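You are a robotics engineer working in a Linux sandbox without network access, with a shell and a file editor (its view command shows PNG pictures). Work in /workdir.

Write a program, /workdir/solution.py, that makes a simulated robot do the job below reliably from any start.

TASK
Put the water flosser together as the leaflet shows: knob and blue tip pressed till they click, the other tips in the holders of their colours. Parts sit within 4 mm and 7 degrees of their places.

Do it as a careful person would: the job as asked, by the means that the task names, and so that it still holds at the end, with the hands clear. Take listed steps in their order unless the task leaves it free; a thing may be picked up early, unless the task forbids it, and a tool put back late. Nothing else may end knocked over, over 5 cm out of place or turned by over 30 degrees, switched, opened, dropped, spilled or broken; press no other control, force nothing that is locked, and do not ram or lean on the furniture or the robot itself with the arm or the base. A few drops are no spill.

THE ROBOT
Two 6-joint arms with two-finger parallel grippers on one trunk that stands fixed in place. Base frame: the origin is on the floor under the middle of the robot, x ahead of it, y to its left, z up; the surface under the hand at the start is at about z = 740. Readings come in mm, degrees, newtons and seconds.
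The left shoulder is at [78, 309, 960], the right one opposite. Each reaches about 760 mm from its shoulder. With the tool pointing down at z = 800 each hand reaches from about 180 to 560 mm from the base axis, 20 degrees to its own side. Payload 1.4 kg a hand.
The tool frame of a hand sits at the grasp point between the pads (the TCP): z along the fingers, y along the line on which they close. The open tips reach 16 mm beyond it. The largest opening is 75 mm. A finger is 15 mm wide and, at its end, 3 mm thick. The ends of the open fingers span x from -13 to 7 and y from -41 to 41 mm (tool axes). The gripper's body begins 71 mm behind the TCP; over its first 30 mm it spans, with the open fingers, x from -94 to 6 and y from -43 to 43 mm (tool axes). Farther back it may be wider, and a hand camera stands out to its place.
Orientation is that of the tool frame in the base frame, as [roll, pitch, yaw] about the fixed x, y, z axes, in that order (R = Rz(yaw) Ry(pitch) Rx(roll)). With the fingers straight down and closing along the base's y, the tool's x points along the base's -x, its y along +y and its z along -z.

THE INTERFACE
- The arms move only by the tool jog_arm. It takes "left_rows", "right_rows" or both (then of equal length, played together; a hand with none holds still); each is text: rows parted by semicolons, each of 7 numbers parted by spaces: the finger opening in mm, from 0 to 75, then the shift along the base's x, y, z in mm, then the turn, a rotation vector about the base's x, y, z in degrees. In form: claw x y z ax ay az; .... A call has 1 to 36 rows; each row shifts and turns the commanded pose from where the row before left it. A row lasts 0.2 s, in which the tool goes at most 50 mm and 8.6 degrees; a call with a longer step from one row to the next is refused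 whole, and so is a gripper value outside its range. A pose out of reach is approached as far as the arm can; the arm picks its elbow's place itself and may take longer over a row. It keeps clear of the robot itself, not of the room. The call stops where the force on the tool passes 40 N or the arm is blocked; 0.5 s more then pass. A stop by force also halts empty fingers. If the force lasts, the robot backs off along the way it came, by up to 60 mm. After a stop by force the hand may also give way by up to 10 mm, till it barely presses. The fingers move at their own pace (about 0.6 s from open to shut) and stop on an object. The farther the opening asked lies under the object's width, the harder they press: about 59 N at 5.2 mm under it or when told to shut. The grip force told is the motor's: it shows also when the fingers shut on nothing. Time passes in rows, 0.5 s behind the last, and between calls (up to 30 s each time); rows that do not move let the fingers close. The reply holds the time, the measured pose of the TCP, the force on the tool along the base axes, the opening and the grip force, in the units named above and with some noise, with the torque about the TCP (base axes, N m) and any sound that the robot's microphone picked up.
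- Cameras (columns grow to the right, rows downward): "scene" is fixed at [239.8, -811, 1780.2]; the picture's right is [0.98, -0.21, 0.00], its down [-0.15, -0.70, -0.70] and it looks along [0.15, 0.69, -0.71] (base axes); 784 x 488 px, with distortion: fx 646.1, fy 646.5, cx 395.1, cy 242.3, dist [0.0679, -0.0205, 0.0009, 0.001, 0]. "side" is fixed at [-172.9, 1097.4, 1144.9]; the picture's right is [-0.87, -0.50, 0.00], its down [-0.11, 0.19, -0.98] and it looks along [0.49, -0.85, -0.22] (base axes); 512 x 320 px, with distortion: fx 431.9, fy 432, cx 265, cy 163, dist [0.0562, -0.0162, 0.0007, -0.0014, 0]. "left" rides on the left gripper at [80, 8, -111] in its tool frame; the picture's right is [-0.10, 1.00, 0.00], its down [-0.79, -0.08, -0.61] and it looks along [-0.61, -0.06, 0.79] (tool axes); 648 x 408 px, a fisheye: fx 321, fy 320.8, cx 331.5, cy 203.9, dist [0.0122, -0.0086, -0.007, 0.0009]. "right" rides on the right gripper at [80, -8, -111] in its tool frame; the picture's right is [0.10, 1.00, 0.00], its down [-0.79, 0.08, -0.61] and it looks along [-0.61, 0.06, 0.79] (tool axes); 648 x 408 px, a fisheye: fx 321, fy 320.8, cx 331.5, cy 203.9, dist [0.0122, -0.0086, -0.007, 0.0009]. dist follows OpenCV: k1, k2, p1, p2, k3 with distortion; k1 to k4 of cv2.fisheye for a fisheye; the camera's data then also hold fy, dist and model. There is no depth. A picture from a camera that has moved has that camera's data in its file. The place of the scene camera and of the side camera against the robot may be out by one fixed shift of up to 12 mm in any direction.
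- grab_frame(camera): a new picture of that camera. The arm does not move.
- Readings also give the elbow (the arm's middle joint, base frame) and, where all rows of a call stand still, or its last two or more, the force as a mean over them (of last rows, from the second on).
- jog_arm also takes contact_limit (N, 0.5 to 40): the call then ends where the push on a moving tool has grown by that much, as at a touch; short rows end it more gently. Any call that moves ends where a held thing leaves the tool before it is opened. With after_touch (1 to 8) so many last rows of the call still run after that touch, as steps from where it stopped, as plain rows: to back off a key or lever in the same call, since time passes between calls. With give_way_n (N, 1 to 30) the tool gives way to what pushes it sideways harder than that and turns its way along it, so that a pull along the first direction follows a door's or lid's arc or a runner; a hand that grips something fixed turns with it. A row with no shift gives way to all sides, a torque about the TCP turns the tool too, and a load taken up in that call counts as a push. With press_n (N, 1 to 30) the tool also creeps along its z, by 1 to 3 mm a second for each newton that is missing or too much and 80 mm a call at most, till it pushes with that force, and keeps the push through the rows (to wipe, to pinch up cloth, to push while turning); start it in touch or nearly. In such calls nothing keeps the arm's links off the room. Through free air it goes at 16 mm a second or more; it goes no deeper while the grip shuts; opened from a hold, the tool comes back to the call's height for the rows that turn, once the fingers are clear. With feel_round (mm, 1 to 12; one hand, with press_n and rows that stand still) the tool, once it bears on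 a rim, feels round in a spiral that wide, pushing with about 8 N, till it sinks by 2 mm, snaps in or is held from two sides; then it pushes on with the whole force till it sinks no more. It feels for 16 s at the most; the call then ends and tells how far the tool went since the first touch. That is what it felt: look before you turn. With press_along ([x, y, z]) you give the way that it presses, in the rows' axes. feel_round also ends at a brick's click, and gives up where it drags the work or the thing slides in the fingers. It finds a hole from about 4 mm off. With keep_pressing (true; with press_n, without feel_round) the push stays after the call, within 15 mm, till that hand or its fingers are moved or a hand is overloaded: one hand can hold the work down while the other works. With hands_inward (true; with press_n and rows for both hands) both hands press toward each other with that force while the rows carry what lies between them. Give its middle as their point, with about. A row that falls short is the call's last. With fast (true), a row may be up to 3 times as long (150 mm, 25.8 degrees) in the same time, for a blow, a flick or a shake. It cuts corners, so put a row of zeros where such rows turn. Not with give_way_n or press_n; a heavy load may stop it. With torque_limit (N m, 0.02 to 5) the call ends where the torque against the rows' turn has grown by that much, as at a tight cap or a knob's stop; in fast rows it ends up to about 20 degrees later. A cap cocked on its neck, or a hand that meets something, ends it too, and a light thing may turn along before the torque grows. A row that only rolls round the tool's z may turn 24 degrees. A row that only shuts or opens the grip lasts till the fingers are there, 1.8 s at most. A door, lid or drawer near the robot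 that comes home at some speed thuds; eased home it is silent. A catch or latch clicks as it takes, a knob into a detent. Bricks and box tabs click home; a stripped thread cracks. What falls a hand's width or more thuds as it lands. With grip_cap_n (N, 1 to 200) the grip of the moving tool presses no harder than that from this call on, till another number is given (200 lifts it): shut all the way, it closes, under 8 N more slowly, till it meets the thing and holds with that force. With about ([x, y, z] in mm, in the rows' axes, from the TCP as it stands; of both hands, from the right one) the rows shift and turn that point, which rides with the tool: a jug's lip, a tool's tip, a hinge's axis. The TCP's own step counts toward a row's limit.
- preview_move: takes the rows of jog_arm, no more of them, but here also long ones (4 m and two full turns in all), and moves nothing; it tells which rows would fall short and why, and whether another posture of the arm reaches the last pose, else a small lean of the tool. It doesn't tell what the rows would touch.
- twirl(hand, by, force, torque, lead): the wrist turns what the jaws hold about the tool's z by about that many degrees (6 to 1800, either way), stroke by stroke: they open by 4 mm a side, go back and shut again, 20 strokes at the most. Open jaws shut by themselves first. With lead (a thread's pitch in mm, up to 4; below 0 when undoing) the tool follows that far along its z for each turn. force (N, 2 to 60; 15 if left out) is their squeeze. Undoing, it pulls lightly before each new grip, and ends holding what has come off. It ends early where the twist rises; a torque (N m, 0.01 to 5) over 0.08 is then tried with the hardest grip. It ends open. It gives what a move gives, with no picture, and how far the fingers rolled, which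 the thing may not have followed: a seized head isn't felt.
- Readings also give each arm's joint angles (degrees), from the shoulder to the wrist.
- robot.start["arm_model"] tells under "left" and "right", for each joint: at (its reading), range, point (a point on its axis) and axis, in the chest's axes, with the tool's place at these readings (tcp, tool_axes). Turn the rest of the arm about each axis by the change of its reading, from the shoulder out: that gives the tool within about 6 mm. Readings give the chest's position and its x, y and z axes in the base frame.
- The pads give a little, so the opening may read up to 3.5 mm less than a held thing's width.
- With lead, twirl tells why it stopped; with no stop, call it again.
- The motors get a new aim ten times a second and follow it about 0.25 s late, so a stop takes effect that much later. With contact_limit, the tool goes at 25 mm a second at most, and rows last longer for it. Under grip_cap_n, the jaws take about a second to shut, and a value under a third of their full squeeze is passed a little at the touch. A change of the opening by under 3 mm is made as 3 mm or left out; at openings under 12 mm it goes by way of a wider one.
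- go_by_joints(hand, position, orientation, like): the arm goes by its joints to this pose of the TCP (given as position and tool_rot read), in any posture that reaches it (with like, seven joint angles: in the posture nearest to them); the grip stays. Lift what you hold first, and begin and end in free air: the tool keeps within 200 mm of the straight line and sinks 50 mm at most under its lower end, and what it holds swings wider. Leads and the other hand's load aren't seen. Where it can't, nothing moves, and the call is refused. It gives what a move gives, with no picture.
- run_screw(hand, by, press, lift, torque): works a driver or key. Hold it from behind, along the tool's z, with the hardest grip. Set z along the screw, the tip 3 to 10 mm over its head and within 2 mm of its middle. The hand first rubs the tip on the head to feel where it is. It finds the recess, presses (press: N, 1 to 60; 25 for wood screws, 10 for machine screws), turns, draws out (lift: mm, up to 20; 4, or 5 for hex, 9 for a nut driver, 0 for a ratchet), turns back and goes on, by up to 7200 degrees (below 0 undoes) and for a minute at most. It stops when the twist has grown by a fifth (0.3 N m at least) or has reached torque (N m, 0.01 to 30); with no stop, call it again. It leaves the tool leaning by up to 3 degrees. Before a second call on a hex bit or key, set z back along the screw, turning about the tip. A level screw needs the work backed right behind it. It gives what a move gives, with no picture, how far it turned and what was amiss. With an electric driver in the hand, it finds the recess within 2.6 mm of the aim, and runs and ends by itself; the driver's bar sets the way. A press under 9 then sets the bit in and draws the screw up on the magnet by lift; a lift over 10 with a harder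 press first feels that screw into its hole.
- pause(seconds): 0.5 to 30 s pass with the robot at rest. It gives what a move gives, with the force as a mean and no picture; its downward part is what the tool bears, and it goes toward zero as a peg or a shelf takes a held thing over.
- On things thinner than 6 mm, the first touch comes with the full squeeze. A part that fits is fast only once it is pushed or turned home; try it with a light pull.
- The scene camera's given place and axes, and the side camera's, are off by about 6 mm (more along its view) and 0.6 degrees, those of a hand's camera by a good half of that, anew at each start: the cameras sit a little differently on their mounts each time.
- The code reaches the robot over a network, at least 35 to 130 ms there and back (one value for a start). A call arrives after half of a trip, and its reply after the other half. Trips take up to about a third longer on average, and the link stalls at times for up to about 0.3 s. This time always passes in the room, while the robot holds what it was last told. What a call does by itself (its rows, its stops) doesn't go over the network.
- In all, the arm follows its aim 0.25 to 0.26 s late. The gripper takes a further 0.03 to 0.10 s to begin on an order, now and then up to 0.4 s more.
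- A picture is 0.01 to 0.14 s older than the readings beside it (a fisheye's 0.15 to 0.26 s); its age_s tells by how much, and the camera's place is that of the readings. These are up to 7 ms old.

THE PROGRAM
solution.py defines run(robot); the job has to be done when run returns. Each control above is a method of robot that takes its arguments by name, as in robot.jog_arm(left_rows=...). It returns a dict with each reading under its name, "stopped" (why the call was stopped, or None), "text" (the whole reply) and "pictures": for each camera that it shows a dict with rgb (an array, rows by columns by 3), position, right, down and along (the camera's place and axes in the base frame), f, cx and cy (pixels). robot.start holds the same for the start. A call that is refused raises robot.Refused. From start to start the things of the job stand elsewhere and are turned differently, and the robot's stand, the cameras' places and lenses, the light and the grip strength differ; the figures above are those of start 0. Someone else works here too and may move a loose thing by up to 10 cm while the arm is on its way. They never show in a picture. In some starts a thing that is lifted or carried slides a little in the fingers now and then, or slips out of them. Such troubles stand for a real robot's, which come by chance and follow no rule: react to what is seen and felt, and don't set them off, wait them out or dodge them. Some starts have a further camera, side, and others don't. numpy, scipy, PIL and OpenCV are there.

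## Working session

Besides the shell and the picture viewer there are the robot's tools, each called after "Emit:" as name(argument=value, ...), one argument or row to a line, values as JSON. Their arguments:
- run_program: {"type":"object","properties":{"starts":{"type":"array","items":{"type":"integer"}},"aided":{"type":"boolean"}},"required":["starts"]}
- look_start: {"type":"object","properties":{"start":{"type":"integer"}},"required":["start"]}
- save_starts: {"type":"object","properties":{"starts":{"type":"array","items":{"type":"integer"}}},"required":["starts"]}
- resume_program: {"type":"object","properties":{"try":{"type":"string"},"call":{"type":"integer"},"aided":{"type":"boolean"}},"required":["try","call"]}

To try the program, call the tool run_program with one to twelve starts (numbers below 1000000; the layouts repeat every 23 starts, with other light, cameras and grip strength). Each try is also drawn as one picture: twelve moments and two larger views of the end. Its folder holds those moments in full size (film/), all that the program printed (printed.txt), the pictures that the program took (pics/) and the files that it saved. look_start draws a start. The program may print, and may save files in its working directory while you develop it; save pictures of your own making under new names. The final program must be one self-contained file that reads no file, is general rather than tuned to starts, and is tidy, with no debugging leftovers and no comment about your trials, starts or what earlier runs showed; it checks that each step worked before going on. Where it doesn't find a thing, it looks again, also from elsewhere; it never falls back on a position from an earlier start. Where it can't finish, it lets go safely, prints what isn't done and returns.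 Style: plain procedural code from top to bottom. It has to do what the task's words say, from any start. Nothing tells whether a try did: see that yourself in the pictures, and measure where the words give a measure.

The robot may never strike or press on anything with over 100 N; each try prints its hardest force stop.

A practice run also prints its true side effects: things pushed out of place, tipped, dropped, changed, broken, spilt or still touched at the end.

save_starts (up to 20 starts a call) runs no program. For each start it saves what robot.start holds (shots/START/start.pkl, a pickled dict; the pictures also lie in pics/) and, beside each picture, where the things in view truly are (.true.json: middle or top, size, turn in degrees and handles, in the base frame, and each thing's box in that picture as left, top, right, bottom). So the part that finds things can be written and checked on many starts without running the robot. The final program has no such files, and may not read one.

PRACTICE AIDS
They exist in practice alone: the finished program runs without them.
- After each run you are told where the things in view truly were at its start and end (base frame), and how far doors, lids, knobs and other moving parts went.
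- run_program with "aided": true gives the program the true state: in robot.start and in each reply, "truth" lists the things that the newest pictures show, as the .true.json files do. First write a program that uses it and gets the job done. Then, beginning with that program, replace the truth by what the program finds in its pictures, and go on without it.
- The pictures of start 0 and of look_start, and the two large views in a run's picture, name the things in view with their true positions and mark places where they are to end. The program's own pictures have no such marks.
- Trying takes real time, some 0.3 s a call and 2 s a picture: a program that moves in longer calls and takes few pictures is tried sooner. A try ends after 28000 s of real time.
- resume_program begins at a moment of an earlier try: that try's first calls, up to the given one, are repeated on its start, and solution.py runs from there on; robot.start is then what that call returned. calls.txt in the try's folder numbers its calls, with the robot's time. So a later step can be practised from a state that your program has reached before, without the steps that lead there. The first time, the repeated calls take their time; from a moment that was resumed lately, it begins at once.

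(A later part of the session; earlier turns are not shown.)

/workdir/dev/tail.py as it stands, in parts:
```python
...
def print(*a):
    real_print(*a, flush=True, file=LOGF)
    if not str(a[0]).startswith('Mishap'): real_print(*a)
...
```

Emit:
run_program(
  starts=[230,231,232,233,234,235,236,237,238,239,240,241],
)

```text
start 230: the program ran to its end; ended at 505 s after 338 calls; force stops 0; side effects: none; picture: runs/039_start230/film.png
truly, at the start (base frame, mm): flosser base middle [337.0, 338.0, 774.0], turned 83.0 degrees; flosser tank middle [441.0, 100.0, 792.0], turned 16.0 degrees; flosser tank lid middle [470.0, -248.0, 752.0], turned -35.0 degrees; flosser wand middle [641.0, 210.0, 799.0], turned 132.0 degrees; pink flosser tip middle [465.0, 267.0, 792.0], turned -121.0 degrees; yellow flosser tip middle [535.0, 383.0, 792.0], turned -121.0 degrees; green flosser tip middle [489.0, 306.0, 792.0], turned -121.0 degrees; pressure knob middle [570.0, 151.0, 748.0], turned 141.0 degrees; blue flosser tip middle [512.0, 344.0, 792.0], turned -121.0 degrees; tip block middle [502.0, 324.0, 750.0], turned -121.0 degrees
truly, at the end (base frame, mm): flosser base middle [342.0, 71.0, 774.0], turned -169.0 degrees; flosser tank middle [295.0, 39.0, 836.0], turned 162.0 degrees; flosser tank lid middle [295.0, 40.0, 894.0], turned 19.0 degrees; flosser wand middle [397.0, 60.0, 843.0], turned 117.0 degrees; pink flosser tip middle [403.0, 123.0, 831.0], turned -103.0 degrees; yellow flosser tip middle [368.0, 115.0, 831.0], turned -79.0 degrees; green flosser tip middle [333.0, 110.0, 831.0], turned -126.0 degrees; pressure knob middle [281.0, 98.0, 792.0], turned -82.0 degrees; blue flosser tip middle [396.0, 61.0, 935.0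], turned -133.0 degrees; tip block middle [502.0, 323.0, 750.0], turned -121.0 degrees
The flosser is put together.

start 231: the program ran to its end; ended at 684 s after 449 calls; force stops 0; side effects: none; picture: runs/039_start231/film.png
truly, at the start (base frame, mm): flosser base middle [659.0, -39.0, 774.0], turned 89.0 degrees; flosser tank middle [438.0, -7.0, 792.0], turned 150.0 degrees; flosser tank lid middle [572.0, 136.0, 752.0], turned 51.0 degrees; flosser wand middle [664.0, 273.0, 799.0], turned 74.0 degrees; pink flosser tip middle [445.0, 330.0, 792.0], turned -80.0 degrees; yellow flosser tip middle [421.0, 463.0, 792.0], turned -80.0 degrees; green flosser tip middle [437.0, 375.0, 792.0], turned -80.0 degrees; pressure knob middle [600.0, 216.0, 748.0], turned 66.0 degrees; blue flosser tip middle [429.0, 419.0, 792.0], turned -80.0 degrees; tip block middle [435.0, 397.0, 750.0], turned -80.0 degrees
truly, at the end (base frame, mm): flosser base middle [476.0, -25.0, 774.0], turned -58.0 degrees; flosser tank middle [523.0, -57.0, 836.0], turned 176.0 degrees; flosser tank lid middle [523.0, -57.0, 894.0], turned 36.0 degrees; flosser wand middle [467.0, 31.0, 843.0], turned 39.0 degrees; pink flosser tip middle [405.0, 18.0, 831.0], turned -142.0 degrees; yellow flosser tip middle [424.0, -13.0, 831.0], turned -143.0 degrees; green flosser tip middle [443.0, -44.0, 831.0], turned -125.0 degrees; pressure knob middle [473.0, -91.0, 792.0], turned 103.0 degrees; blue flosser tip middle [466.0, 32.0, 935.0], turned -130.0 degrees; tip block middle [435.0, 395.0, 750.0], turned -80.0 degrees
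The flosser is put together.

start 232: the program ran to its end; ended at 624 s after 413 calls; force stops 0; side effects: none; picture: runs/039_start232/film.png
truly, at the start (base frame, mm): flosser base middle [598.0, -21.0, 774.0], turned 149.0 degrees; flosser tank middle [661.0, -194.0, 792.0], turned 68.0 degrees; flosser tank lid middle [423.0, -157.0, 752.0], turned 52.0 degrees; flosser wand middle [641.0, 350.0, 799.0], turned -122.0 degrees; pink flosser tip middle [511.0, 137.0, 792.0], turned -66.0 degrees; yellow flosser tip middle [457.0, 261.0, 792.0], turned -66.0 degrees; green flosser tip middle [493.0, 179.0, 792.0], turned -66.0 degrees; pressure knob middle [369.0, 44.0, 748.0], turned 27.0 degrees; blue flosser tip middle [475.0, 220.0, 792.0], turned -66.0 degrees; tip block middle [486.0, 200.0, 750.0], turned -66.0 degrees
truly, at the end (base frame, mm): flosser base middle [484.0, -17.0, 774.0], turned -90.0 degrees; flosser tank middle [506.0, -69.0, 836.0], turned 80.0 degrees; flosser tank lid middle [506.0, -69.0, 894.0], turned 53.0 degrees; flosser wand middle [505.0, 35.0, 843.0], turned -156.0 degrees; pink flosser tip middle [443.0, 54.0, 831.0], turned -90.0 degrees; yellow flosser tip middle [445.0, 20.0, 831.0], turned -132.0 degrees; green flosser tip middle [445.0, -16.0, 831.0], turned -126.0 degrees; pressure knob middle [447.0, -73.0, 792.0], turned 8.0 degrees; blue flosser tip middle [504.0, 36.0, 935.0], turned -119.0 degrees; tip block middle [486.0, 200.0, 750.0], turned -66.0 degrees
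Mishap: the base was not where it had been
The flosser is put together.

start 233: the program ran to its end; ended at 615 s after 408 calls; force stops 0; side effects: none; picture: runs/039_start233/film.png
truly, at the start (base frame, mm): flosser base middle [480.0, 22.0, 774.0], turned 111.0 degrees; flosser tank middle [689.0, -225.0, 792.0], turned 134.0 degrees; flosser tank lid middle [402.0, -201.0, 752.0], turned 77.0 degrees; flosser wand middle [545.0, 166.0, 799.0], turned 82.0 degrees; pink flosser tip middle [412.0, 192.0, 792.0], turned -113.0 degrees; yellow flosser tip middle [465.0, 316.0, 792.0], turned -113.0 degrees; green flosser tip middle [430.0, 233.0, 792.0], turned -113.0 degrees; pressure knob middle [633.0, 0.0, 748.0], turned 80.0 degrees; blue flosser tip middle [448.0, 275.0, 792.0], turned -113.0 degrees; tip block middle [440.0, 253.0, 750.0], turned -113.0 degrees
truly, at the end (base frame, mm): flosser base middle [460.0, 39.0, 774.0], turned -67.0 degrees; flosser tank middle [500.0, -1.0, 836.0], turned 157.0 degrees; flosser tank lid middle [501.0, -1.0, 894.0], turned 99.0 degrees; flosser wand middle [460.0, 96.0, 843.0], turned 68.0 degrees; pink flosser tip middle [396.0, 92.0, 831.0], turned -141.0 degrees; yellow flosser tip middle [410.0, 59.0, 831.0], turned -132.0 degrees; green flosser tip middle [423.0, 25.0, 831.0], turned -102.0 degrees; pressure knob middle [446.0, -26.0, 792.0], turned 79.0 degrees; blue flosser tip middle [458.0, 97.0, 935.0], turned -122.0 degrees; tip block middle [441.0, 253.0, 750.0], turned -114.0 degrees
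The flosser is put together.

start 234: the program ran to its end; ended at 662 s after 435 calls; force stops 0; side effects: none; picture: runs/039_start234/film.png
truly, at the start (base frame, mm): flosser base middle [626.0, 20.0, 774.0], turned 93.0 degrees; flosser tank middle [374.0, -171.0, 792.0], turned -120.0 degrees; flosser tank lid middle [625.0, -365.0, 752.0], turned 60.0 degrees; flosser wand middle [442.0, 50.0, 799.0], turned 15.0 degrees; pink flosser tip middle [402.0, 120.0, 792.0], turned -113.0 degrees; yellow flosser tip middle [454.0, 244.0, 792.0], turned -113.0 degrees; green flosser tip middle [419.0, 161.0, 792.0], turned -113.0 degrees; pressure knob middle [484.0, -197.0, 748.0], turned -121.0 degrees; blue flosser tip middle [436.0, 203.0, 792.0], turned -113.0 degrees; tip block middle [429.0, 181.0, 750.0], turned -113.0 degrees
truly, at the end (base frame, mm): flosser base middle [537.0, 41.0, 774.0], turned -86.0 degrees; flosser tank middle [563.0, -9.0, 836.0], turned -109.0 degrees; flosser tank lid middle [564.0, -9.0, 894.0], turned 102.0 degrees; flosser wand middle [555.0, 94.0, 843.0], turned 32.0 degrees; pink flosser tip middle [492.0, 111.0, 831.0], turned -140.0 degrees; yellow flosser tip middle [496.0, 76.0, 831.0], turned -152.0 degrees; green flosser tip middle [497.0, 39.0, 831.0], turned -116.0 degrees; pressure knob middle [503.0, -17.0, 792.0], turned -116.0 degrees; blue flosser tip middle [553.0, 95.0, 935.0], turned -121.0 degrees; tip block middle [429.0, 182.0, 750.0], turned -113.0 degrees
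The flosser is put together.

start 235: the program ran to its end; ended at 498 s after 367 calls; force stops 0; side effects: none; picture: runs/039_start235/film.png
truly, at the start (base frame, mm): flosser base middle [423.0, 123.0, 774.0], turned 159.0 degrees; flosser tank middle [366.0, -54.0, 792.0], turned 40.0 degrees; flosser tank lid middle [522.0, -162.0, 752.0], turned -167.0 degrees; flosser wand middle [432.0, 293.0, 799.0], turned 163.0 degrees; pink flosser tip middle [494.0, 317.0, 792.0], turned -95.0 degrees; yellow flosser tip middle [506.0, 451.0, 792.0], turned -95.0 degrees; green flosser tip middle [498.0, 362.0, 792.0], turned -95.0 degrees; pressure knob middle [586.0, 12.0, 748.0], turned 68.0 degrees; blue flosser tip middle [502.0, 406.0, 792.0], turned -95.0 degrees; tip block middle [502.0, 384.0, 750.0], turned -95.0 degrees
truly, at the end (base frame, mm): flosser base middle [422.0, 123.0, 774.0], turned 159.0 degrees; flosser tank middle [366.0, 121.0, 836.0], turned 57.0 degrees; flosser tank lid middle [365.0, 121.0, 894.0], turned -127.0 degrees; flosser wand middle [463.0, 84.0, 843.0], turned 138.0 degrees; pink flosser tip middle [502.0, 134.0, 831.0], turned -135.0 degrees; yellow flosser tip middle [467.0, 146.0, 831.0], turned -106.0 degrees; green flosser tip middle [434.0, 159.0, 831.0], turned -88.0 degrees; pressure knob middle [385.0, 178.0, 792.0], turned 17.0 degrees; blue flosser tip middle [461.0, 85.0, 935.0], turned -123.0 degrees; tip block middle [501.0, 382.0, 750.0], turned -95.0 degrees
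The flosser is put together.

start 236: the program ran to its end; ended at 547 s after 360 calls; force stops 0; side effects: none; picture: runs/039_start236/film.png
truly, at the start (base frame, mm): flosser base middle [538.0, 86.0, 774.0], turned -58.0 degrees; flosser tank middle [459.0, -190.0, 792.0], turned -121.0 degrees; flosser tank lid middle [556.0, -119.0, 752.0], turned -5.0 degrees; flosser wand middle [387.0, -4.0, 799.0], turned 87.0 degrees; pink flosser tip middle [364.0, 174.0, 792.0], turned -73.0 degrees; yellow flosser tip middle [324.0, 303.0, 792.0], turned -73.0 degrees; green flosser tip middle [350.0, 217.0, 792.0], turned -73.0 degrees; pressure knob middle [365.0, -84.0, 748.0], turned -47.0 degrees; blue flosser tip middle [337.0, 260.0, 792.0], turned -73.0 degrees; tip block middle [346.0, 239.0, 750.0], turned -73.0 degrees
truly, at the end (base frame, mm): flosser base middle [504.0, 51.0, 774.0], turned -56.0 degrees; flosser tank middle [551.0, 21.0, 836.0], turned -108.0 degrees; flosser tank lid middle [551.0, 21.0, 894.0], turned 1.0 degrees; flosser wand middle [493.0, 107.0, 843.0], turned 101.0 degrees; pink flosser tip middle [431.0, 92.0, 831.0], turned -146.0 degrees; yellow flosser tip middle [451.0, 62.0, 831.0], turned -141.0 degrees; green flosser tip middle [470.0, 30.0, 831.0], turned -93.0 degrees; pressure knob middle [503.0, -16.0, 792.0], turned -15.0 degrees; blue flosser tip middle [492.0, 108.0, 935.0], turned -111.0 degrees; tip block middle [346.0, 239.0, 750.0], turned -73.0 degrees
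The flosser is put together.

start 237: the program ran to its end; ended at 515 s after 366 calls; force stops 0; side effects: none; picture: runs/039_start237/film.png
truly, at the start (base frame, mm): flosser base middle [522.0, 42.0, 774.0], turned -118.0 degrees; flosser tank middle [463.0, -261.0, 792.0], turned 168.0 degrees; flosser tank lid middle [634.0, -169.0, 752.0], turned 96.0 degrees; flosser wand middle [736.0, 225.0, 799.0], turned 81.0 degrees; pink flosser tip middle [515.0, 249.0, 792.0], turned -95.0 degrees; yellow flosser tip middle [527.0, 383.0, 792.0], turned -95.0 degrees; green flosser tip middle [519.0, 294.0, 792.0], turned -95.0 degrees; pressure knob middle [705.0, -187.0, 748.0], turned -79.0 degrees; blue flosser tip middle [523.0, 339.0, 792.0], turned -95.0 degrees; tip block middle [523.0, 316.0, 750.0], turned -95.0 degrees
truly, at the end (base frame, mm): flosser base middle [512.0, -12.0, 774.0], turned -70.0 degrees; flosser tank middle [550.0, -54.0, 836.0], turned -177.0 degrees; flosser tank lid middle [550.0, -53.0, 894.0], turned 108.0 degrees; flosser wand middle [514.0, 45.0, 843.0], turned 65.0 degrees; pink flosser tip middle [450.0, 43.0, 831.0], turned -117.0 degrees; yellow flosser tip middle [463.0, 10.0, 831.0], turned -142.0 degrees; green flosser tip middle [474.0, -24.0, 831.0], turned -124.0 degrees; pressure knob middle [495.0, -77.0, 792.0], turned -53.0 degrees; blue flosser tip middle [513.0, 46.0, 935.0], turned -130.0 degrees; tip block middle [522.0, 316.0, 750.0], turned -95.0 degrees
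The flosser is put together.

start 238: the program ran to its end; ended at 515 s after 354 calls; force stops 0; side effects: none; picture: runs/039_start238/film.png
truly, at the start (base frame, mm): flosser base middle [520.0, 23.0, 774.0], turned -139.0 degrees; flosser tank middle [337.0, -91.0, 792.0], turned -14.0 degrees; flosser tank lid middle [427.0, -238.0, 752.0], turned 56.0 degrees; flosser wand middle [438.0, 171.0, 799.0], turned -158.0 degrees; pink flosser tip middle [379.0, 246.0, 792.0], turned -65.0 degrees; yellow flosser tip middle [323.0, 368.0, 792.0], turned -65.0 degrees; green flosser tip middle [361.0, 287.0, 792.0], turned -65.0 degrees; pressure knob middle [305.0, 71.0, 748.0], turned 139.0 degrees; blue flosser tip middle [342.0, 328.0, 792.0], turned -65.0 degrees; tip block middle [353.0, 308.0, 750.0], turned -65.0 degrees
truly, at the end (base frame, mm): flosser base middle [420.0, 37.0, 774.0], turned -85.0 degrees; flosser tank middle [445.0, -13.0, 836.0], turned -3.0 degrees; flosser tank lid middle [445.0, -13.0, 894.0], turned 79.0 degrees; flosser wand middle [437.0, 90.0, 843.0], turned -172.0 degrees; pink flosser tip middle [375.0, 107.0, 831.0], turned -139.0 degrees; yellow flosser tip middle [378.0, 72.0, 831.0], turned -177.0 degrees; green flosser tip middle [380.0, 35.0, 831.0], turned -122.0 degrees; pressure knob middle [387.0, -21.0, 792.0], turned 119.0 degrees; blue flosser tip middle [436.0, 91.0, 935.0], turned -114.0 degrees; tip block middle [356.0, 307.0, 750.0], turned -66.0 degrees
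The flosser is put together.

start 239: the program ran to its end; ended at 468 s after 336 calls; force stops 0; side effects: none; picture: runs/039_start239/film.png
truly, at the start (base frame, mm): flosser base middle [336.0, -26.0, 774.0], turned 109.0 degrees; flosser tank middle [539.0, -33.0, 792.0], turned 180.0 degrees; flosser tank lid middle [438.0, -276.0, 752.0], turned -77.0 degrees; flosser wand middle [342.0, 200.0, 799.0], turned 27.0 degrees; pink flosser tip middle [493.0, 99.0, 792.0], turned -112.0 degrees; yellow flosser tip middle [543.0, 224.0, 792.0], turned -112.0 degrees; green flosser tip middle [509.0, 141.0, 792.0], turned -112.0 degrees; pressure knob middle [288.0, -281.0, 748.0], turned -86.0 degrees; blue flosser tip middle [526.0, 183.0, 792.0], turned -112.0 degrees; tip block middle [520.0, 161.0, 750.0], turned -112.0 degrees
truly, at the end (base frame, mm): flosser base middle [336.0, -26.0, 774.0], turned 109.0 degrees; flosser tank middle [298.0, 16.0, 836.0], turned -162.0 degrees; flosser tank lid middle [297.0, 16.0, 894.0], turned -22.0 degrees; flosser wand middle [331.0, -82.0, 843.0], turned -2.0 degrees; pink flosser tip middle [395.0, -80.0, 831.0], turned -161.0 degrees; yellow flosser tip middle [383.0, -46.0, 831.0], turned -167.0 degrees; green flosser tip middle [371.0, -13.0, 831.0], turned -130.0 degrees; pressure knob middle [355.0, 38.0, 792.0], turned -98.0 degrees; blue flosser tip middle [330.0, -81.0, 935.0], turned -138.0 degrees; tip block middle [518.0, 160.0, 750.0], turned -112.0 degrees
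The flosser is put together.

start 240: the program ran to its end; ended at 518 s after 352 calls; force stops 0; side effects: none; picture: runs/039_start240/film.png
truly, at the start (base frame, mm): flosser base middle [634.0, -6.0, 774.0], turned -72.0 degrees; flosser tank middle [468.0, -267.0, 792.0], turned -159.0 degrees; flosser tank lid middle [640.0, -192.0, 752.0], turned -63.0 degrees; flosser wand middle [486.0, 399.0, 799.0], turned 129.0 degrees; pink flosser tip middle [471.0, 135.0, 792.0], turned -99.0 degrees; yellow flosser tip middle [492.0, 269.0, 792.0], turned -99.0 degrees; green flosser tip middle [478.0, 180.0, 792.0], turned -99.0 degrees; pressure knob middle [472.0, -120.0, 748.0], turned -58.0 degrees; blue flosser tip middle [485.0, 224.0, 792.0], turned -99.0 degrees; tip block middle [483.0, 202.0, 750.0], turned -99.0 degrees
truly, at the end (base frame, mm): flosser base middle [501.0, -30.0, 774.0], turned -47.0 degrees; flosser tank middle [551.0, -53.0, 836.0], turned -134.0 degrees; flosser tank lid middle [551.0, -54.0, 894.0], turned -48.0 degrees; flosser wand middle [481.0, 24.0, 843.0], turned 88.0 degrees; pink flosser tip middle [422.0, -2.0, 831.0], turned -131.0 degrees; yellow flosser tip middle [447.0, -28.0, 831.0], turned -130.0 degrees; green flosser tip middle [471.0, -55.0, 831.0], turned -113.0 degrees; pressure knob middle [511.0, -96.0, 792.0], turned -69.0 degrees; blue flosser tip middle [479.0, 24.0, 935.0], turned -113.0 degrees; tip block middle [484.0, 202.0, 750.0], turned -99.0 degrees
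The flosser is put together.

start 241: the program ran to its end; ended at 457 s after 336 calls; force stops 0; side effects: none; picture: runs/039_start241/film.png
truly, at the start (base frame, mm): flosser base middle [630.0, 131.0, 774.0], turned -85.0 degrees; flosser tank middle [479.0, 106.0, 792.0], turned 163.0 degrees; flosser tank lid middle [527.0, -53.0, 752.0], turned 0.0 degrees; flosser wand middle [696.0, 309.0, 799.0], turned -32.0 degrees; pink flosser tip middle [423.0, 242.0, 792.0], turned -88.0 degrees; yellow flosser tip middle [417.0, 377.0, 792.0], turned -88.0 degrees; green flosser tip middle [421.0, 287.0, 792.0], turned -88.0 degrees; pressure knob middle [511.0, 33.0, 748.0], turned 8.0 degrees; blue flosser tip middle [419.0, 332.0, 792.0], turned -88.0 degrees; tip block middle [422.0, 309.0, 750.0], turned -88.0 degrees
truly, at the end (base frame, mm): flosser base middle [561.0, 215.0, 774.0], turned -78.0 degrees; flosser tank middle [593.0, 169.0, 836.0], turned 171.0 degrees; flosser tank lid middle [593.0, 169.0, 894.0], turned 18.0 degrees; flosser wand middle [571.0, 271.0, 843.0], turned -38.0 degrees; pink flosser tip middle [506.0, 279.0, 831.0], turned -127.0 degrees; yellow flosser tip middle [515.0, 244.0, 831.0], turned -138.0 degrees; green flosser tip middle [522.0, 208.0, 831.0], turned -114.0 degrees; pressure knob middle [535.0, 154.0, 792.0], turned 44.0 degrees; blue flosser tip middle [569.0, 271.0, 935.0], turned -103.0 degrees; tip block middle [423.0, 309.0, 750.0], turned -88.0 degrees
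The flosser is put together.
```

Emit:
run_program(
  starts=[242,243,244,245,246,247,248,249,250,251,252,253],
)

```text
start 242: the program ran to its end; ended at 476 s after 348 calls; force stops 0; side effects: none; picture: runs/040_start242/film.png
truly, at the start (base frame, mm): flosser base middle [500.0, 66.0, 774.0], turned -39.0 degrees; flosser tank middle [443.0, -113.0, 792.0], turned 155.0 degrees; flosser tank lid middle [713.0, 76.0, 752.0], turned -91.0 degrees; flosser wand middle [659.0, 264.0, 799.0], turned -142.0 degrees; pink flosser tip middle [468.0, 274.0, 792.0], turned -128.0 degrees; yellow flosser tip middle [551.0, 380.0, 792.0], turned -128.0 degrees; green flosser tip middle [495.0, 309.0, 792.0], turned -128.0 degrees; pressure knob middle [667.0, 148.0, 748.0], turned 21.0 degrees; blue flosser tip middle [523.0, 345.0, 792.0], turned -128.0 degrees; tip block middle [511.0, 326.0, 750.0], turned -128.0 degrees
truly, at the end (base frame, mm): flosser base middle [500.0, 66.0, 774.0], turned -39.0 degrees; flosser tank middle [555.0, 51.0, 836.0], turned 176.0 degrees; flosser tank lid middle [555.0, 51.0, 894.0], turned -81.0 degrees; flosser wand middle [473.0, 116.0, 843.0], turned -168.0 degrees; pink flosser tip middle [419.0, 83.0, 831.0], turned -133.0 degrees; yellow flosser tip middle [447.0, 60.0, 831.0], turned -119.0 degrees; green flosser tip middle [475.0, 38.0, 831.0], turned -123.0 degrees; pressure knob middle [519.0, 2.0, 792.0], turned 36.0 degrees; blue flosser tip middle [472.0, 117.0, 935.0], turned -116.0 degrees; tip block middle [512.0, 328.0, 750.0], turned -128.0 degrees
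The flosser is put together.

start 243: the program ran to its end; ended at 536 s after 356 calls; force stops 0; side effects: none; picture: runs/040_start243/film.png
truly, at the start (base frame, mm): flosser base middle [497.0, 94.0, 774.0], turned 105.0 degrees; flosser tank middle [495.0, -241.0, 792.0], turned 95.0 degrees; flosser tank lid middle [333.0, -244.0, 752.0], turned -33.0 degrees; flosser wand middle [621.0, 225.0, 799.0], turned 98.0 degrees; pink flosser tip middle [376.0, 303.0, 792.0], turned -66.0 degrees; yellow flosser tip middle [320.0, 427.0, 792.0], turned -66.0 degrees; green flosser tip middle [357.0, 344.0, 792.0], turned -66.0 degrees; pressure knob middle [370.0, -66.0, 748.0], turned 40.0 degrees; blue flosser tip middle [339.0, 386.0, 792.0], turned -66.0 degrees; tip block middle [350.0, 366.0, 750.0], turned -66.0 degrees; leaflet middle [701.0, -32.0, 873.0], turned -91.0 degrees
truly, at the end (base frame, mm): flosser base middle [447.0, 92.0, 774.0], turned -19.0 degrees; flosser tank middle [503.0, 95.0, 836.0], turned 125.0 degrees; flosser tank lid middle [504.0, 94.0, 894.0], turned 25.0 degrees; flosser wand middle [405.0, 129.0, 843.0], turned 83.0 degrees; pink flosser tip middle [365.0, 80.0, 831.0], turned -110.0 degrees; yellow flosser tip middle [399.0, 68.0, 831.0], turned -108.0 degrees; green flosser tip middle [432.0, 56.0, 831.0], turned -91.0 degrees; pressure knob middle [486.0, 38.0, 792.0], turned 34.0 degrees; blue flosser tip middle [404.0, 130.0, 935.0], turned -115.0 degrees; tip block middle [353.0, 366.0, 750.0], turned -66.0 degrees
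Mishap: the base was not where it had been
The flosser is put together.

start 244: the program ran to its end; ended at 612 s after 419 calls; force stops 0; side effects: none; picture: runs/040_start244/film.png
truly, at the start (base frame, mm): flosser base middle [420.0, -137.0, 774.0], turned 49.0 degrees; flosser tank middle [475.0, -396.0, 792.0], turned -17.0 degrees; flosser tank lid middle [377.0, -323.0, 752.0], turned 40.0 degrees; flosser wand middle [460.0, 153.0, 799.0], turned 53.0 degrees; pink flosser tip middle [386.0, 70.0, 792.0], turned -91.0 degrees; yellow flosser tip middle [388.0, 205.0, 792.0], turned -91.0 degrees; green flosser tip middle [386.0, 115.0, 792.0], turned -91.0 degrees; pressure knob middle [672.0, -122.0, 748.0], turned 26.0 degrees; blue flosser tip middle [387.0, 160.0, 792.0], turned -91.0 degrees; tip block middle [389.0, 138.0, 750.0], turned -91.0 degrees
truly, at the end (base frame, mm): flosser base middle [472.0, -63.0, 774.0], turned -66.0 degrees; flosser tank middle [512.0, -102.0, 836.0], turned 17.0 degrees; flosser tank lid middle [511.0, -101.0, 894.0], turned 64.0 degrees; flosser wand middle [470.0, -6.0, 843.0], turned 35.0 degrees; pink flosser tip middle [407.0, -11.0, 831.0], turned -151.0 degrees; yellow flosser tip middle [421.0, -44.0, 831.0], turned -145.0 degrees; green flosser tip middle [436.0, -77.0, 831.0], turned -134.0 degrees; pressure knob middle [459.0, -129.0, 792.0], turned 25.0 degrees; blue flosser tip middle [469.0, -5.0, 935.0], turned -125.0 degrees; tip block middle [390.0, 137.0, 750.0], turned -92.0 degrees
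The flosser is put together.

start 245: the program ran to its end; ended at 562 s after 356 calls; force stops 0; side effects: none; picture: runs/040_start245/film.png
truly, at the start (base frame, mm): flosser base middle [521.0, -63.0, 774.0], turned 169.0 degrees; flosser tank middle [490.0, 99.0, 792.0], turned 158.0 degrees; flosser tank lid middle [283.0, -16.0, 752.0], turned -80.0 degrees; flosser wand middle [484.0, 309.0, 799.0], turned -119.0 degrees; pink flosser tip middle [358.0, 260.0, 792.0], turned -69.0 degrees; yellow flosser tip middle [310.0, 386.0, 792.0], turned -69.0 degrees; green flosser tip middle [342.0, 302.0, 792.0], turned -69.0 degrees; pressure knob middle [257.0, -85.0, 748.0], turned -30.0 degrees; blue flosser tip middle [326.0, 344.0, 792.0], turned -69.0 degrees; tip block middle [335.0, 324.0, 750.0], turned -69.0 degrees
truly, at the end (base frame, mm): flosser base middle [422.0, -46.0, 774.0], turned -60.0 degrees; flosser tank middle [467.0, -80.0, 836.0], turned 140.0 degrees; flosser tank lid middle [466.0, -81.0, 894.0], turned -127.0 degrees; flosser wand middle [415.0, 11.0, 843.0], turned -160.0 degrees; pink flosser tip middle [352.0, -1.0, 831.0], turned -142.0 degrees; yellow flosser tip middle [371.0, -32.0, 831.0], turned -155.0 degrees; green flosser tip middle [387.0, -65.0, 831.0], turned -99.0 degrees; pressure knob middle [417.0, -112.0, 792.0], turned -90.0 degrees; blue flosser tip middle [414.0, 11.0, 935.0], turned -137.0 degrees; tip block middle [336.0, 324.0, 750.0], turned -69.0 degrees
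The flosser is put together.

start 246: the program ran to its end; ended at 591 s after 392 calls; force stops 0; side effects: none; picture: runs/040_start246/film.png
truly, at the start (base frame, mm): flosser base middle [493.0, 4.0, 774.0], turned 95.0 degrees; flosser tank middle [347.0, -200.0, 792.0], turned 103.0 degrees; flosser tank lid middle [364.0, 123.0, 752.0], turned 23.0 degrees; flosser wand middle [637.0, 267.0, 799.0], turned -86.0 degrees; pink flosser tip middle [385.0, 305.0, 792.0], turned -112.0 degrees; yellow flosser tip middle [436.0, 430.0, 792.0], turned -112.0 degrees; green flosser tip middle [402.0, 346.0, 792.0], turned -112.0 degrees; pressure knob middle [598.0, 104.0, 748.0], turned -104.0 degrees; blue flosser tip middle [419.0, 388.0, 792.0], turned -112.0 degrees; tip block middle [412.0, 366.0, 750.0], turned -112.0 degrees
truly, at the end (base frame, mm): flosser base middle [475.0, 13.0, 774.0], turned -103.0 degrees; flosser tank middle [484.0, -43.0, 836.0], turned 113.0 degrees; flosser tank lid middle [484.0, -44.0, 894.0], turned 2.0 degrees; flosser wand middle [508.0, 59.0, 843.0], turned -115.0 degrees; pink flosser tip middle [454.0, 93.0, 831.0], turned -163.0 degrees; yellow flosser tip middle [446.0, 59.0, 831.0], turned -175.0 degrees; green flosser tip middle [436.0, 23.0, 831.0], turned -136.0 degrees; pressure knob middle [426.0, -32.0, 792.0], turned -136.0 degrees; blue flosser tip middle [507.0, 60.0, 935.0], turned -128.0 degrees; tip block middle [413.0, 368.0, 750.0], turned -112.0 degrees
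The flosser is put together.

start 247: the program ran to its end; ended at 551 s after 375 calls; force stops 0; side effects: none; picture: runs/040_start247/film.png
truly, at the start (base frame, mm): flosser base middle [591.0, 93.0, 774.0], turned -93.0 degrees; flosser tank middle [755.0, 154.0, 792.0], turned 112.0 degrees; flosser tank lid middle [518.0, -167.0, 752.0], turned -53.0 degrees; flosser wand middle [571.0, 235.0, 799.0], turned -87.0 degrees; pink flosser tip middle [471.0, 257.0, 792.0], turned -102.0 degrees; yellow flosser tip middle [500.0, 389.0, 792.0], turned -102.0 degrees; green flosser tip middle [480.0, 301.0, 792.0], turned -102.0 degrees; pressure knob middle [484.0, -3.0, 748.0], turned -74.0 degrees; blue flosser tip middle [490.0, 345.0, 792.0], turned -102.0 degrees; tip block middle [487.0, 323.0, 750.0], turned -102.0 degrees
truly, at the end (base frame, mm): flosser base middle [540.0, 85.0, 774.0], turned -55.0 degrees; flosser tank middle [588.0, 56.0, 836.0], turned 97.0 degrees; flosser tank lid middle [588.0, 56.0, 894.0], turned -30.0 degrees; flosser wand middle [528.0, 140.0, 843.0], turned -96.0 degrees; pink flosser tip middle [467.0, 123.0, 831.0], turned -121.0 degrees; yellow flosser tip middle [487.0, 94.0, 831.0], turned -127.0 degrees; green flosser tip middle [507.0, 64.0, 831.0], turned -91.0 degrees; pressure knob middle [540.0, 19.0, 792.0], turned -82.0 degrees; blue flosser tip middle [527.0, 141.0, 935.0], turned -114.0 degrees; tip block middle [487.0, 323.0, 750.0], turned -102.0 degrees
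The flosser is put together.

start 248: the program ran to its end; ended at 532 s after 377 calls; force stops 0; side effects: none; picture: runs/040_start248/film.png
truly, at the start (base frame, mm): flosser base middle [510.0, 74.0, 774.0], turned 178.0 degrees; flosser tank middle [626.0, -266.0, 792.0], turned 58.0 degrees; flosser tank lid middle [579.0, -99.0, 752.0], turned -85.0 degrees; flosser wand middle [664.0, 32.0, 799.0], turned -161.0 degrees; pink flosser tip middle [542.0, 251.0, 792.0], turned -78.0 degrees; yellow flosser tip middle [513.0, 383.0, 792.0], turned -78.0 degrees; green flosser tip middle [532.0, 295.0, 792.0], turned -78.0 degrees; pressure knob middle [385.0, -114.0, 748.0], turned -123.0 degrees; blue flosser tip middle [522.0, 339.0, 792.0], turned -78.0 degrees; tip block middle [529.0, 317.0, 750.0], turned -78.0 degrees
truly, at the end (base frame, mm): flosser base middle [466.0, 61.0, 774.0], turned -62.0 degrees; flosser tank middle [509.0, 24.0, 836.0], turned 98.0 degrees; flosser tank lid middle [509.0, 24.0, 894.0], turned -73.0 degrees; flosser wand middle [461.0, 117.0, 843.0], turned -157.0 degrees; pink flosser tip middle [398.0, 108.0, 831.0], turned -121.0 degrees; yellow flosser tip middle [415.0, 76.0, 831.0], turned -135.0 degrees; green flosser tip middle [431.0, 43.0, 831.0], turned -114.0 degrees; pressure knob middle [458.0, -6.0, 792.0], turned -119.0 degrees; blue flosser tip middle [460.0, 117.0, 935.0], turned -109.0 degrees; tip block middle [528.0, 317.0, 750.0], turned -77.0 degrees
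The flosser is put together.

start 249: the program ran to its end; ended at 601 s after 399 calls; force stops 0; side effects: none; picture: runs/040_start249/film.png
truly, at the start (base frame, mm): flosser base middle [616.0, 0.0, 774.0], turned 115.0 degrees; flosser tank middle [457.0, -35.0, 792.0], turned -120.0 degrees; flosser tank lid middle [383.0, 105.0, 752.0], turned -160.0 degrees; flosser wand middle [431.0, 491.0, 799.0], turned -149.0 degrees; pink flosser tip middle [417.0, 237.0, 792.0], turned -113.0 degrees; yellow flosser tip middle [469.0, 361.0, 792.0], turned -113.0 degrees; green flosser tip middle [434.0, 278.0, 792.0], turned -113.0 degrees; pressure knob middle [546.0, 253.0, 748.0], turned -121.0 degrees; blue flosser tip middle [452.0, 319.0, 792.0], turned -113.0 degrees; tip block middle [445.0, 298.0, 750.0], turned -113.0 degrees
truly, at the end (base frame, mm): flosser base middle [556.0, 115.0, 774.0], turned -62.0 degrees; flosser tank middle [601.0, 80.0, 836.0], turned -125.0 degrees; flosser tank lid middle [600.0, 80.0, 894.0], turned -131.0 degrees; flosser wand middle [551.0, 172.0, 843.0], turned 176.0 degrees; pink flosser tip middle [488.0, 162.0, 831.0], turned -135.0 degrees; yellow flosser tip middle [504.0, 131.0, 831.0], turned -142.0 degrees; green flosser tip middle [521.0, 98.0, 831.0], turned -99.0 degrees; pressure knob middle [548.0, 49.0, 792.0], turned -48.0 degrees; blue flosser tip middle [549.0, 172.0, 935.0], turned -111.0 degrees; tip block middle [446.0, 298.0, 750.0], turned -113.0 degrees
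The flosser is put together.

start 250: the program ran to its end; ended at 615 s after 472 calls; force stops 0; side effects: none; picture: runs/040_start250/film.png
truly, at the start (base frame, mm): flosser base middle [569.0, 129.0, 774.0], turned -91.0 degrees; flosser tank middle [532.0, -126.0, 792.0], turned -47.0 degrees; flosser tank lid middle [519.0, -241.0, 752.0], turned 72.0 degrees; flosser wand middle [387.0, 45.0, 799.0], turned -126.0 degrees; pink flosser tip middle [389.0, 135.0, 792.0], turned -99.0 degrees; yellow flosser tip middle [411.0, 269.0, 792.0], turned -99.0 degrees; green flosser tip middle [396.0, 180.0, 792.0], turned -99.0 degrees; pressure knob middle [385.0, -119.0, 748.0], turned -169.0 degrees; blue flosser tip middle [403.0, 224.0, 792.0], turned -99.0 degrees; tip block middle [401.0, 202.0, 750.0], turned -99.0 degrees
truly, at the end (base frame, mm): flosser base middle [569.0, 129.0, 774.0], turned -91.0 degrees; flosser tank middle [589.0, 76.0, 836.0], turned -20.0 degrees; flosser tank lid middle [589.0, 76.0, 894.0], turned 111.0 degrees; flosser wand middle [592.0, 180.0, 843.0], turned -91.0 degrees; pink flosser tip middle [532.0, 203.0, 831.0], turned -139.0 degrees; yellow flosser tip middle [532.0, 167.0, 831.0], turned -145.0 degrees; green flosser tip middle [529.0, 130.0, 831.0], turned -109.0 degrees; pressure knob middle [530.0, 75.0, 792.0], turned -135.0 degrees; blue flosser tip middle [591.0, 180.0, 935.0], turned -97.0 degrees; tip block middle [403.0, 202.0, 750.0], turned -100.0 degrees
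Mishap: the tank was not where it had been
The flosser is put together.

start 251: the program ran to its end; ended at 525 s after 364 calls; force stops 0; side effects: none; picture: runs/040_start251/film.png
truly, at the start (base frame, mm): flosser base middle [558.0, 144.0, 774.0], turned 179.0 degrees; flosser tank middle [489.0, -23.0, 792.0], turned 178.0 degrees; flosser tank lid middle [341.0, 117.0, 752.0], turned 140.0 degrees; flosser wand middle [587.0, -60.0, 799.0], turned 131.0 degrees; pink flosser tip middle [436.0, 270.0, 792.0], turned -87.0 degrees; yellow flosser tip middle [429.0, 405.0, 792.0], turned -87.0 degrees; green flosser tip middle [433.0, 315.0, 792.0], turned -87.0 degrees; pressure knob middle [332.0, -77.0, 748.0], turned 33.0 degrees; blue flosser tip middle [431.0, 360.0, 792.0], turned -87.0 degrees; tip block middle [434.0, 337.0, 750.0], turned -87.0 degrees
truly, at the end (base frame, mm): flosser base middle [551.0, 134.0, 774.0], turned -65.0 degrees; flosser tank middle [593.0, 97.0, 836.0], turned -168.0 degrees; flosser tank lid middle [593.0, 97.0, 894.0], turned 167.0 degrees; flosser wand middle [549.0, 190.0, 843.0], turned 159.0 degrees; pink flosser tip middle [485.0, 184.0, 831.0], turned -113.0 degrees; yellow flosser tip middle [501.0, 152.0, 831.0], turned -136.0 degrees; green flosser tip middle [515.0, 119.0, 831.0], turned -101.0 degrees; pressure knob middle [540.0, 68.0, 792.0], turned 65.0 degrees; blue flosser tip middle [547.0, 191.0, 935.0], turned -106.0 degrees; tip block middle [436.0, 338.0, 750.0], turned -87.0 degrees
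The flosser is put together.

start 252: the program ran to its end; ended at 554 s after 384 calls; force stops 0; side effects: none; picture: runs/040_start252/film.png
truly, at the start (base frame, mm): flosser base middle [532.0, 123.0, 774.0], turned -166.0 degrees; flosser tank middle [592.0, -138.0, 792.0], turned -163.0 degrees; flosser tank lid middle [361.0, -59.0, 752.0], turned -110.0 degrees; flosser wand middle [428.0, 320.0, 799.0], turned -36.0 degrees; pink flosser tip middle [522.0, 286.0, 792.0], turned -104.0 degrees; yellow flosser tip middle [555.0, 417.0, 792.0], turned -104.0 degrees; green flosser tip middle [533.0, 330.0, 792.0], turned -104.0 degrees; pressure knob middle [447.0, -203.0, 748.0], turned -171.0 degrees; blue flosser tip middle [544.0, 373.0, 792.0], turned -104.0 degrees; tip block middle [541.0, 351.0, 750.0], turned -104.0 degrees
truly, at the end (base frame, mm): flosser base middle [477.0, 65.0, 774.0], turned -76.0 degrees; flosser tank middle [511.0, 20.0, 836.0], turned -41.0 degrees; flosser tank lid middle [510.0, 20.0, 894.0], turned -112.0 degrees; flosser wand middle [485.0, 121.0, 843.0], turned -54.0 degrees; pink flosser tip middle [420.0, 127.0, 831.0], turned -130.0 degrees; yellow flosser tip middle [430.0, 92.0, 831.0], turned -161.0 degrees; green flosser tip middle [438.0, 56.0, 831.0], turned -110.0 degrees; pressure knob middle [454.0, 2.0, 792.0], turned -51.0 degrees; blue flosser tip middle [483.0, 121.0, 935.0], turned -118.0 degrees; tip block middle [539.0, 351.0, 750.0], turned -104.0 degrees
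Mishap: the knob was not where it had been
The flosser is put together.

start 253: the program ran to its end; ended at 597 s after 433 calls; force stops 0; side effects: none; picture: runs/040_start253/film.png
truly, at the start (base frame, mm): flosser base middle [337.0, 338.0, 774.0], turned 83.0 degrees; flosser tank middle [441.0, 100.0, 792.0], turned 16.0 degrees; flosser tank lid middle [470.0, -248.0, 752.0], turned -35.0 degrees; flosser wand middle [641.0, 210.0, 799.0], turned 132.0 degrees; pink flosser tip middle [465.0, 267.0, 792.0], turned -121.0 degrees; yellow flosser tip middle [535.0, 383.0, 792.0], turned -121.0 degrees; green flosser tip middle [489.0, 306.0, 792.0], turned -121.0 degrees; pressure knob middle [570.0, 151.0, 748.0], turned 141.0 degrees; blue flosser tip middle [512.0, 344.0, 792.0], turned -121.0 degrees; tip block middle [502.0, 324.0, 750.0], turned -121.0 degrees
truly, at the end (base frame, mm): flosser base middle [319.0, 139.0, 774.0], turned 86.0 degrees; flosser tank middle [301.0, 192.0, 836.0], turned 62.0 degrees; flosser tank lid middle [301.0, 191.0, 894.0], turned 40.0 degrees; flosser wand middle [293.0, 88.0, 843.0], turned 105.0 degrees; pink flosser tip middle [352.0, 66.0, 831.0], turned -161.0 degrees; yellow flosser tip middle [354.0, 102.0, 831.0], turned -173.0 degrees; green flosser tip middle [355.0, 137.0, 831.0], turned -114.0 degrees; pressure knob middle [361.0, 191.0, 792.0], turned 172.0 degrees; blue flosser tip middle [292.0, 90.0, 935.0], turned -138.0 degrees; tip block middle [504.0, 324.0, 750.0], turned -122.0 degrees
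The flosser is put together.
```

```bash
cd /workdir && md5sum solution.py runs/040_start253/solution.py runs/039_start230/solution.py; python - <<'E'
import numpy as np
# start, base x y yaw, then x y of tank, lid, wand, pink, yellow, green, knob, blue (true end values from the replies)
T='''230 342 71 -169 295 39 295 40 397 60 403 123 368 115 333 110 281 98 396 61
231 476 -25 -58 523 -57 523 -57 467 31 405 18 424 -13 443 -44 473 -91 466 32
232 484 -17 -90 506 -69 506 -69 505 35 443 54 445 20 445 -16 447 -73 504 36
233 460 39 -67 500 -1 501 -1 460 96 396 92 410 59 423 25 446 -26 458 97
234 537 41 -86 563 -9 564 -9 555 94 492 111 496 76 497 39 503 -17 553 95
235 422 123 159 366 121 365 121 463 84 502 134 467 146 434 159 385 178 461 85
236 504 51 -56 551 21 551 21 493 107 431 92 451 62 470 30 503 -16 492 108
237 512 -12 -70 550 -54 550 -53 514 45 450 43 463 10 474 -24 495 -77 513 46
238 420 37 -85 445 -13 445 -13 437 90 375 107 378 72 380 35 387 -21 436 91
239 336 -26 109 298 16 297 16 331 -82 395 -80 383 -46 371 -13 355 38 330 -81
240 501 -30 -47 551 -53 551 -54 481 24 422 -2 447 -28 471 -55 511 -96 479 24
241 561 215 -78 593 169 593 169 571 271 506 279 515 244 522 208 535 154 569 271
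242 500 66 -39 555 51 555 51 473 116 419 83 447 60 475 38 519 2 472 117
243 447 92 -19 503 95 504 94 405 129 365 80 399 68 432 56 486 38 404 130
244 472 -63 -66 512 -102 511 -101 470 -6 407 -11 421 -44 436 -77 459 -129 469 -5
245 422 -46 -60 467 -80 466 -81 415 11 352 -1 371 -32 387 -65 417 -112 414 11
246 475 13 -103 484 -43 484 -44 508 59 454 93 446 59 436 23 426 -32 507 60
247 540 85 -55 588 56 588 56 528 140 467 123 487 94 507 64 540 19 527 141
248 466 61 -62 509 24 509 24 461 117 398 108 415 76 431 43 458 -6 460 117
249 556 115 -62 601 80 600 80 551 172 488 162 504 131 521 98 548 49 549 172
250 569 129 -91 589 76 589 76 592 180 532 203 532 167 529 130 530 75 591 180
251 551 134 -65 593 97 593 97 549 190 485 184 501 152 515 119 540 68 547 191
252 477 65 -76 511 20 510 20 485 121 420 127 430 92 438 56 454 2 483 121
253 319 139 86 301 192 301 191 293 88 352 66 354 102 355 137 361 191 292 90'''
seat=np.array([(52,22),(52,22),(-52,22),(-72,-38),(-36,-38),(0,-38),(55,-38),(-52,22)])
E=[]
for l in T.split('\n'):
    v=np.array(l.split(),float); a=np.radians(v[3]); R=np.array([[np.cos(a),-np.sin(a)],[np.sin(a),np.cos(a)]])
    E.append(np.linalg.norm((v[4:].reshape(-1,2)-v[1:3])@R-seat,axis=1))
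print('worst offset mm',dict(zip('tank lid wand pink yellow green knob blue'.split(),np.max(E,0).round(1))))
E
for d in runs/039_* runs/040_*; do echo -n "${d##*start}:$(grep -c -i -E 'snap|click' $d/calls.txt)/$(grep -c -i thud $d/calls.txt) "; done; echo; head -c 600 runs/040_start253/calls.txt; cat runs/039_*/printed.txt runs/040_*/printed.txt | sort | uniq -c
```

```text
c680ac1fe98e4fbf1d4643d0fbcfa3b2  solution.py
c680ac1fe98e4fbf1d4643d0fbcfa3b2  runs/040_start253/solution.py
c680ac1fe98e4fbf1d4643d0fbcfa3b2  runs/039_start230/solution.py
worst offset mm {'tank': np.float64(1.6), 'lid': np.float64(2.3), 'wand': np.float64(1.2), 'pink': np.float64(3.2), 'yellow': np.float64(2.8), 'green': np.float64(2.6), 'knob': np.float64(1.4), 'blue': np.float64(2.8)}
230:0/0 231:0/0 232:0/0 233:0/0 234:0/0 235:0/0 236:0/0 237:0/0 238:0/0 239:0/0 240:0/0 241:0/0 242:0/0 243:0/0 244:0/0 245:0/0 246:0/0 247:0/0 248:0/0 249:0/0 250:0/0 251:0/0 252:0/0 253:0/0 
1 8.2 s jog_arm
2 11.4 s jog_arm
3 11.4 s grab_frame
4 11.8 s grab_frame
5 15.6 s jog_arm
6 19.0 s jog_arm
7 19.0 s grab_frame
8 19.4 s grab_frame
9 25.2 s jog_arm
10 29.4 s jog_arm
11 29.4 s grab_frame
12 29.9 s grab_frame
13 32.7 s jog_arm
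14 32.7 s grab_frame
15 34.9 s jog_arm
16 34.9 s grab_frame
17 37.1 s jog_arm
18 37.1 s grab_frame
19 39.1 s jog_arm
20 39.2 s grab_frame
21 41.2 s jog_arm
22 41.3 s grab_frame
23 46.4 s jog_arm
24 46.4 s grab_frame
25 46.9 s grab_frame
26 49.4 s jog_arm
27 49.4 s grab_frame
28 51.2 s jog_arm
29 51.2 s grab_frame
30 51.6 s grab_frame
31 53.3 s jog_arm
32 5      2 Mishap: the base was not where it had been
      1 Mishap: the knob was not where it had been
      1 Mishap: the tank was not where it had been
     24 The flosser is put together.
```

View /workdir/runs/040_start250/film.png

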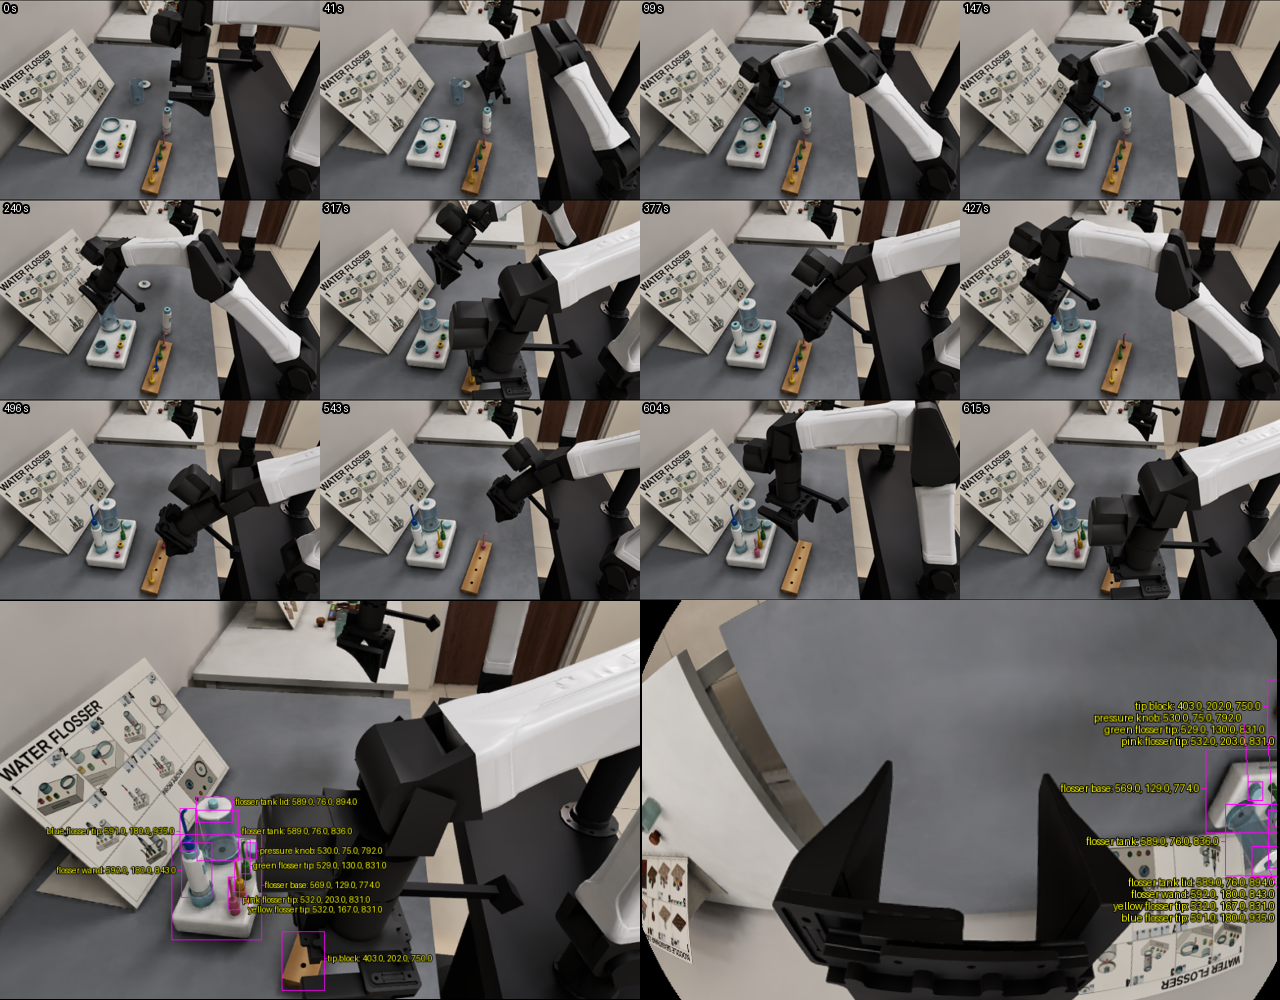

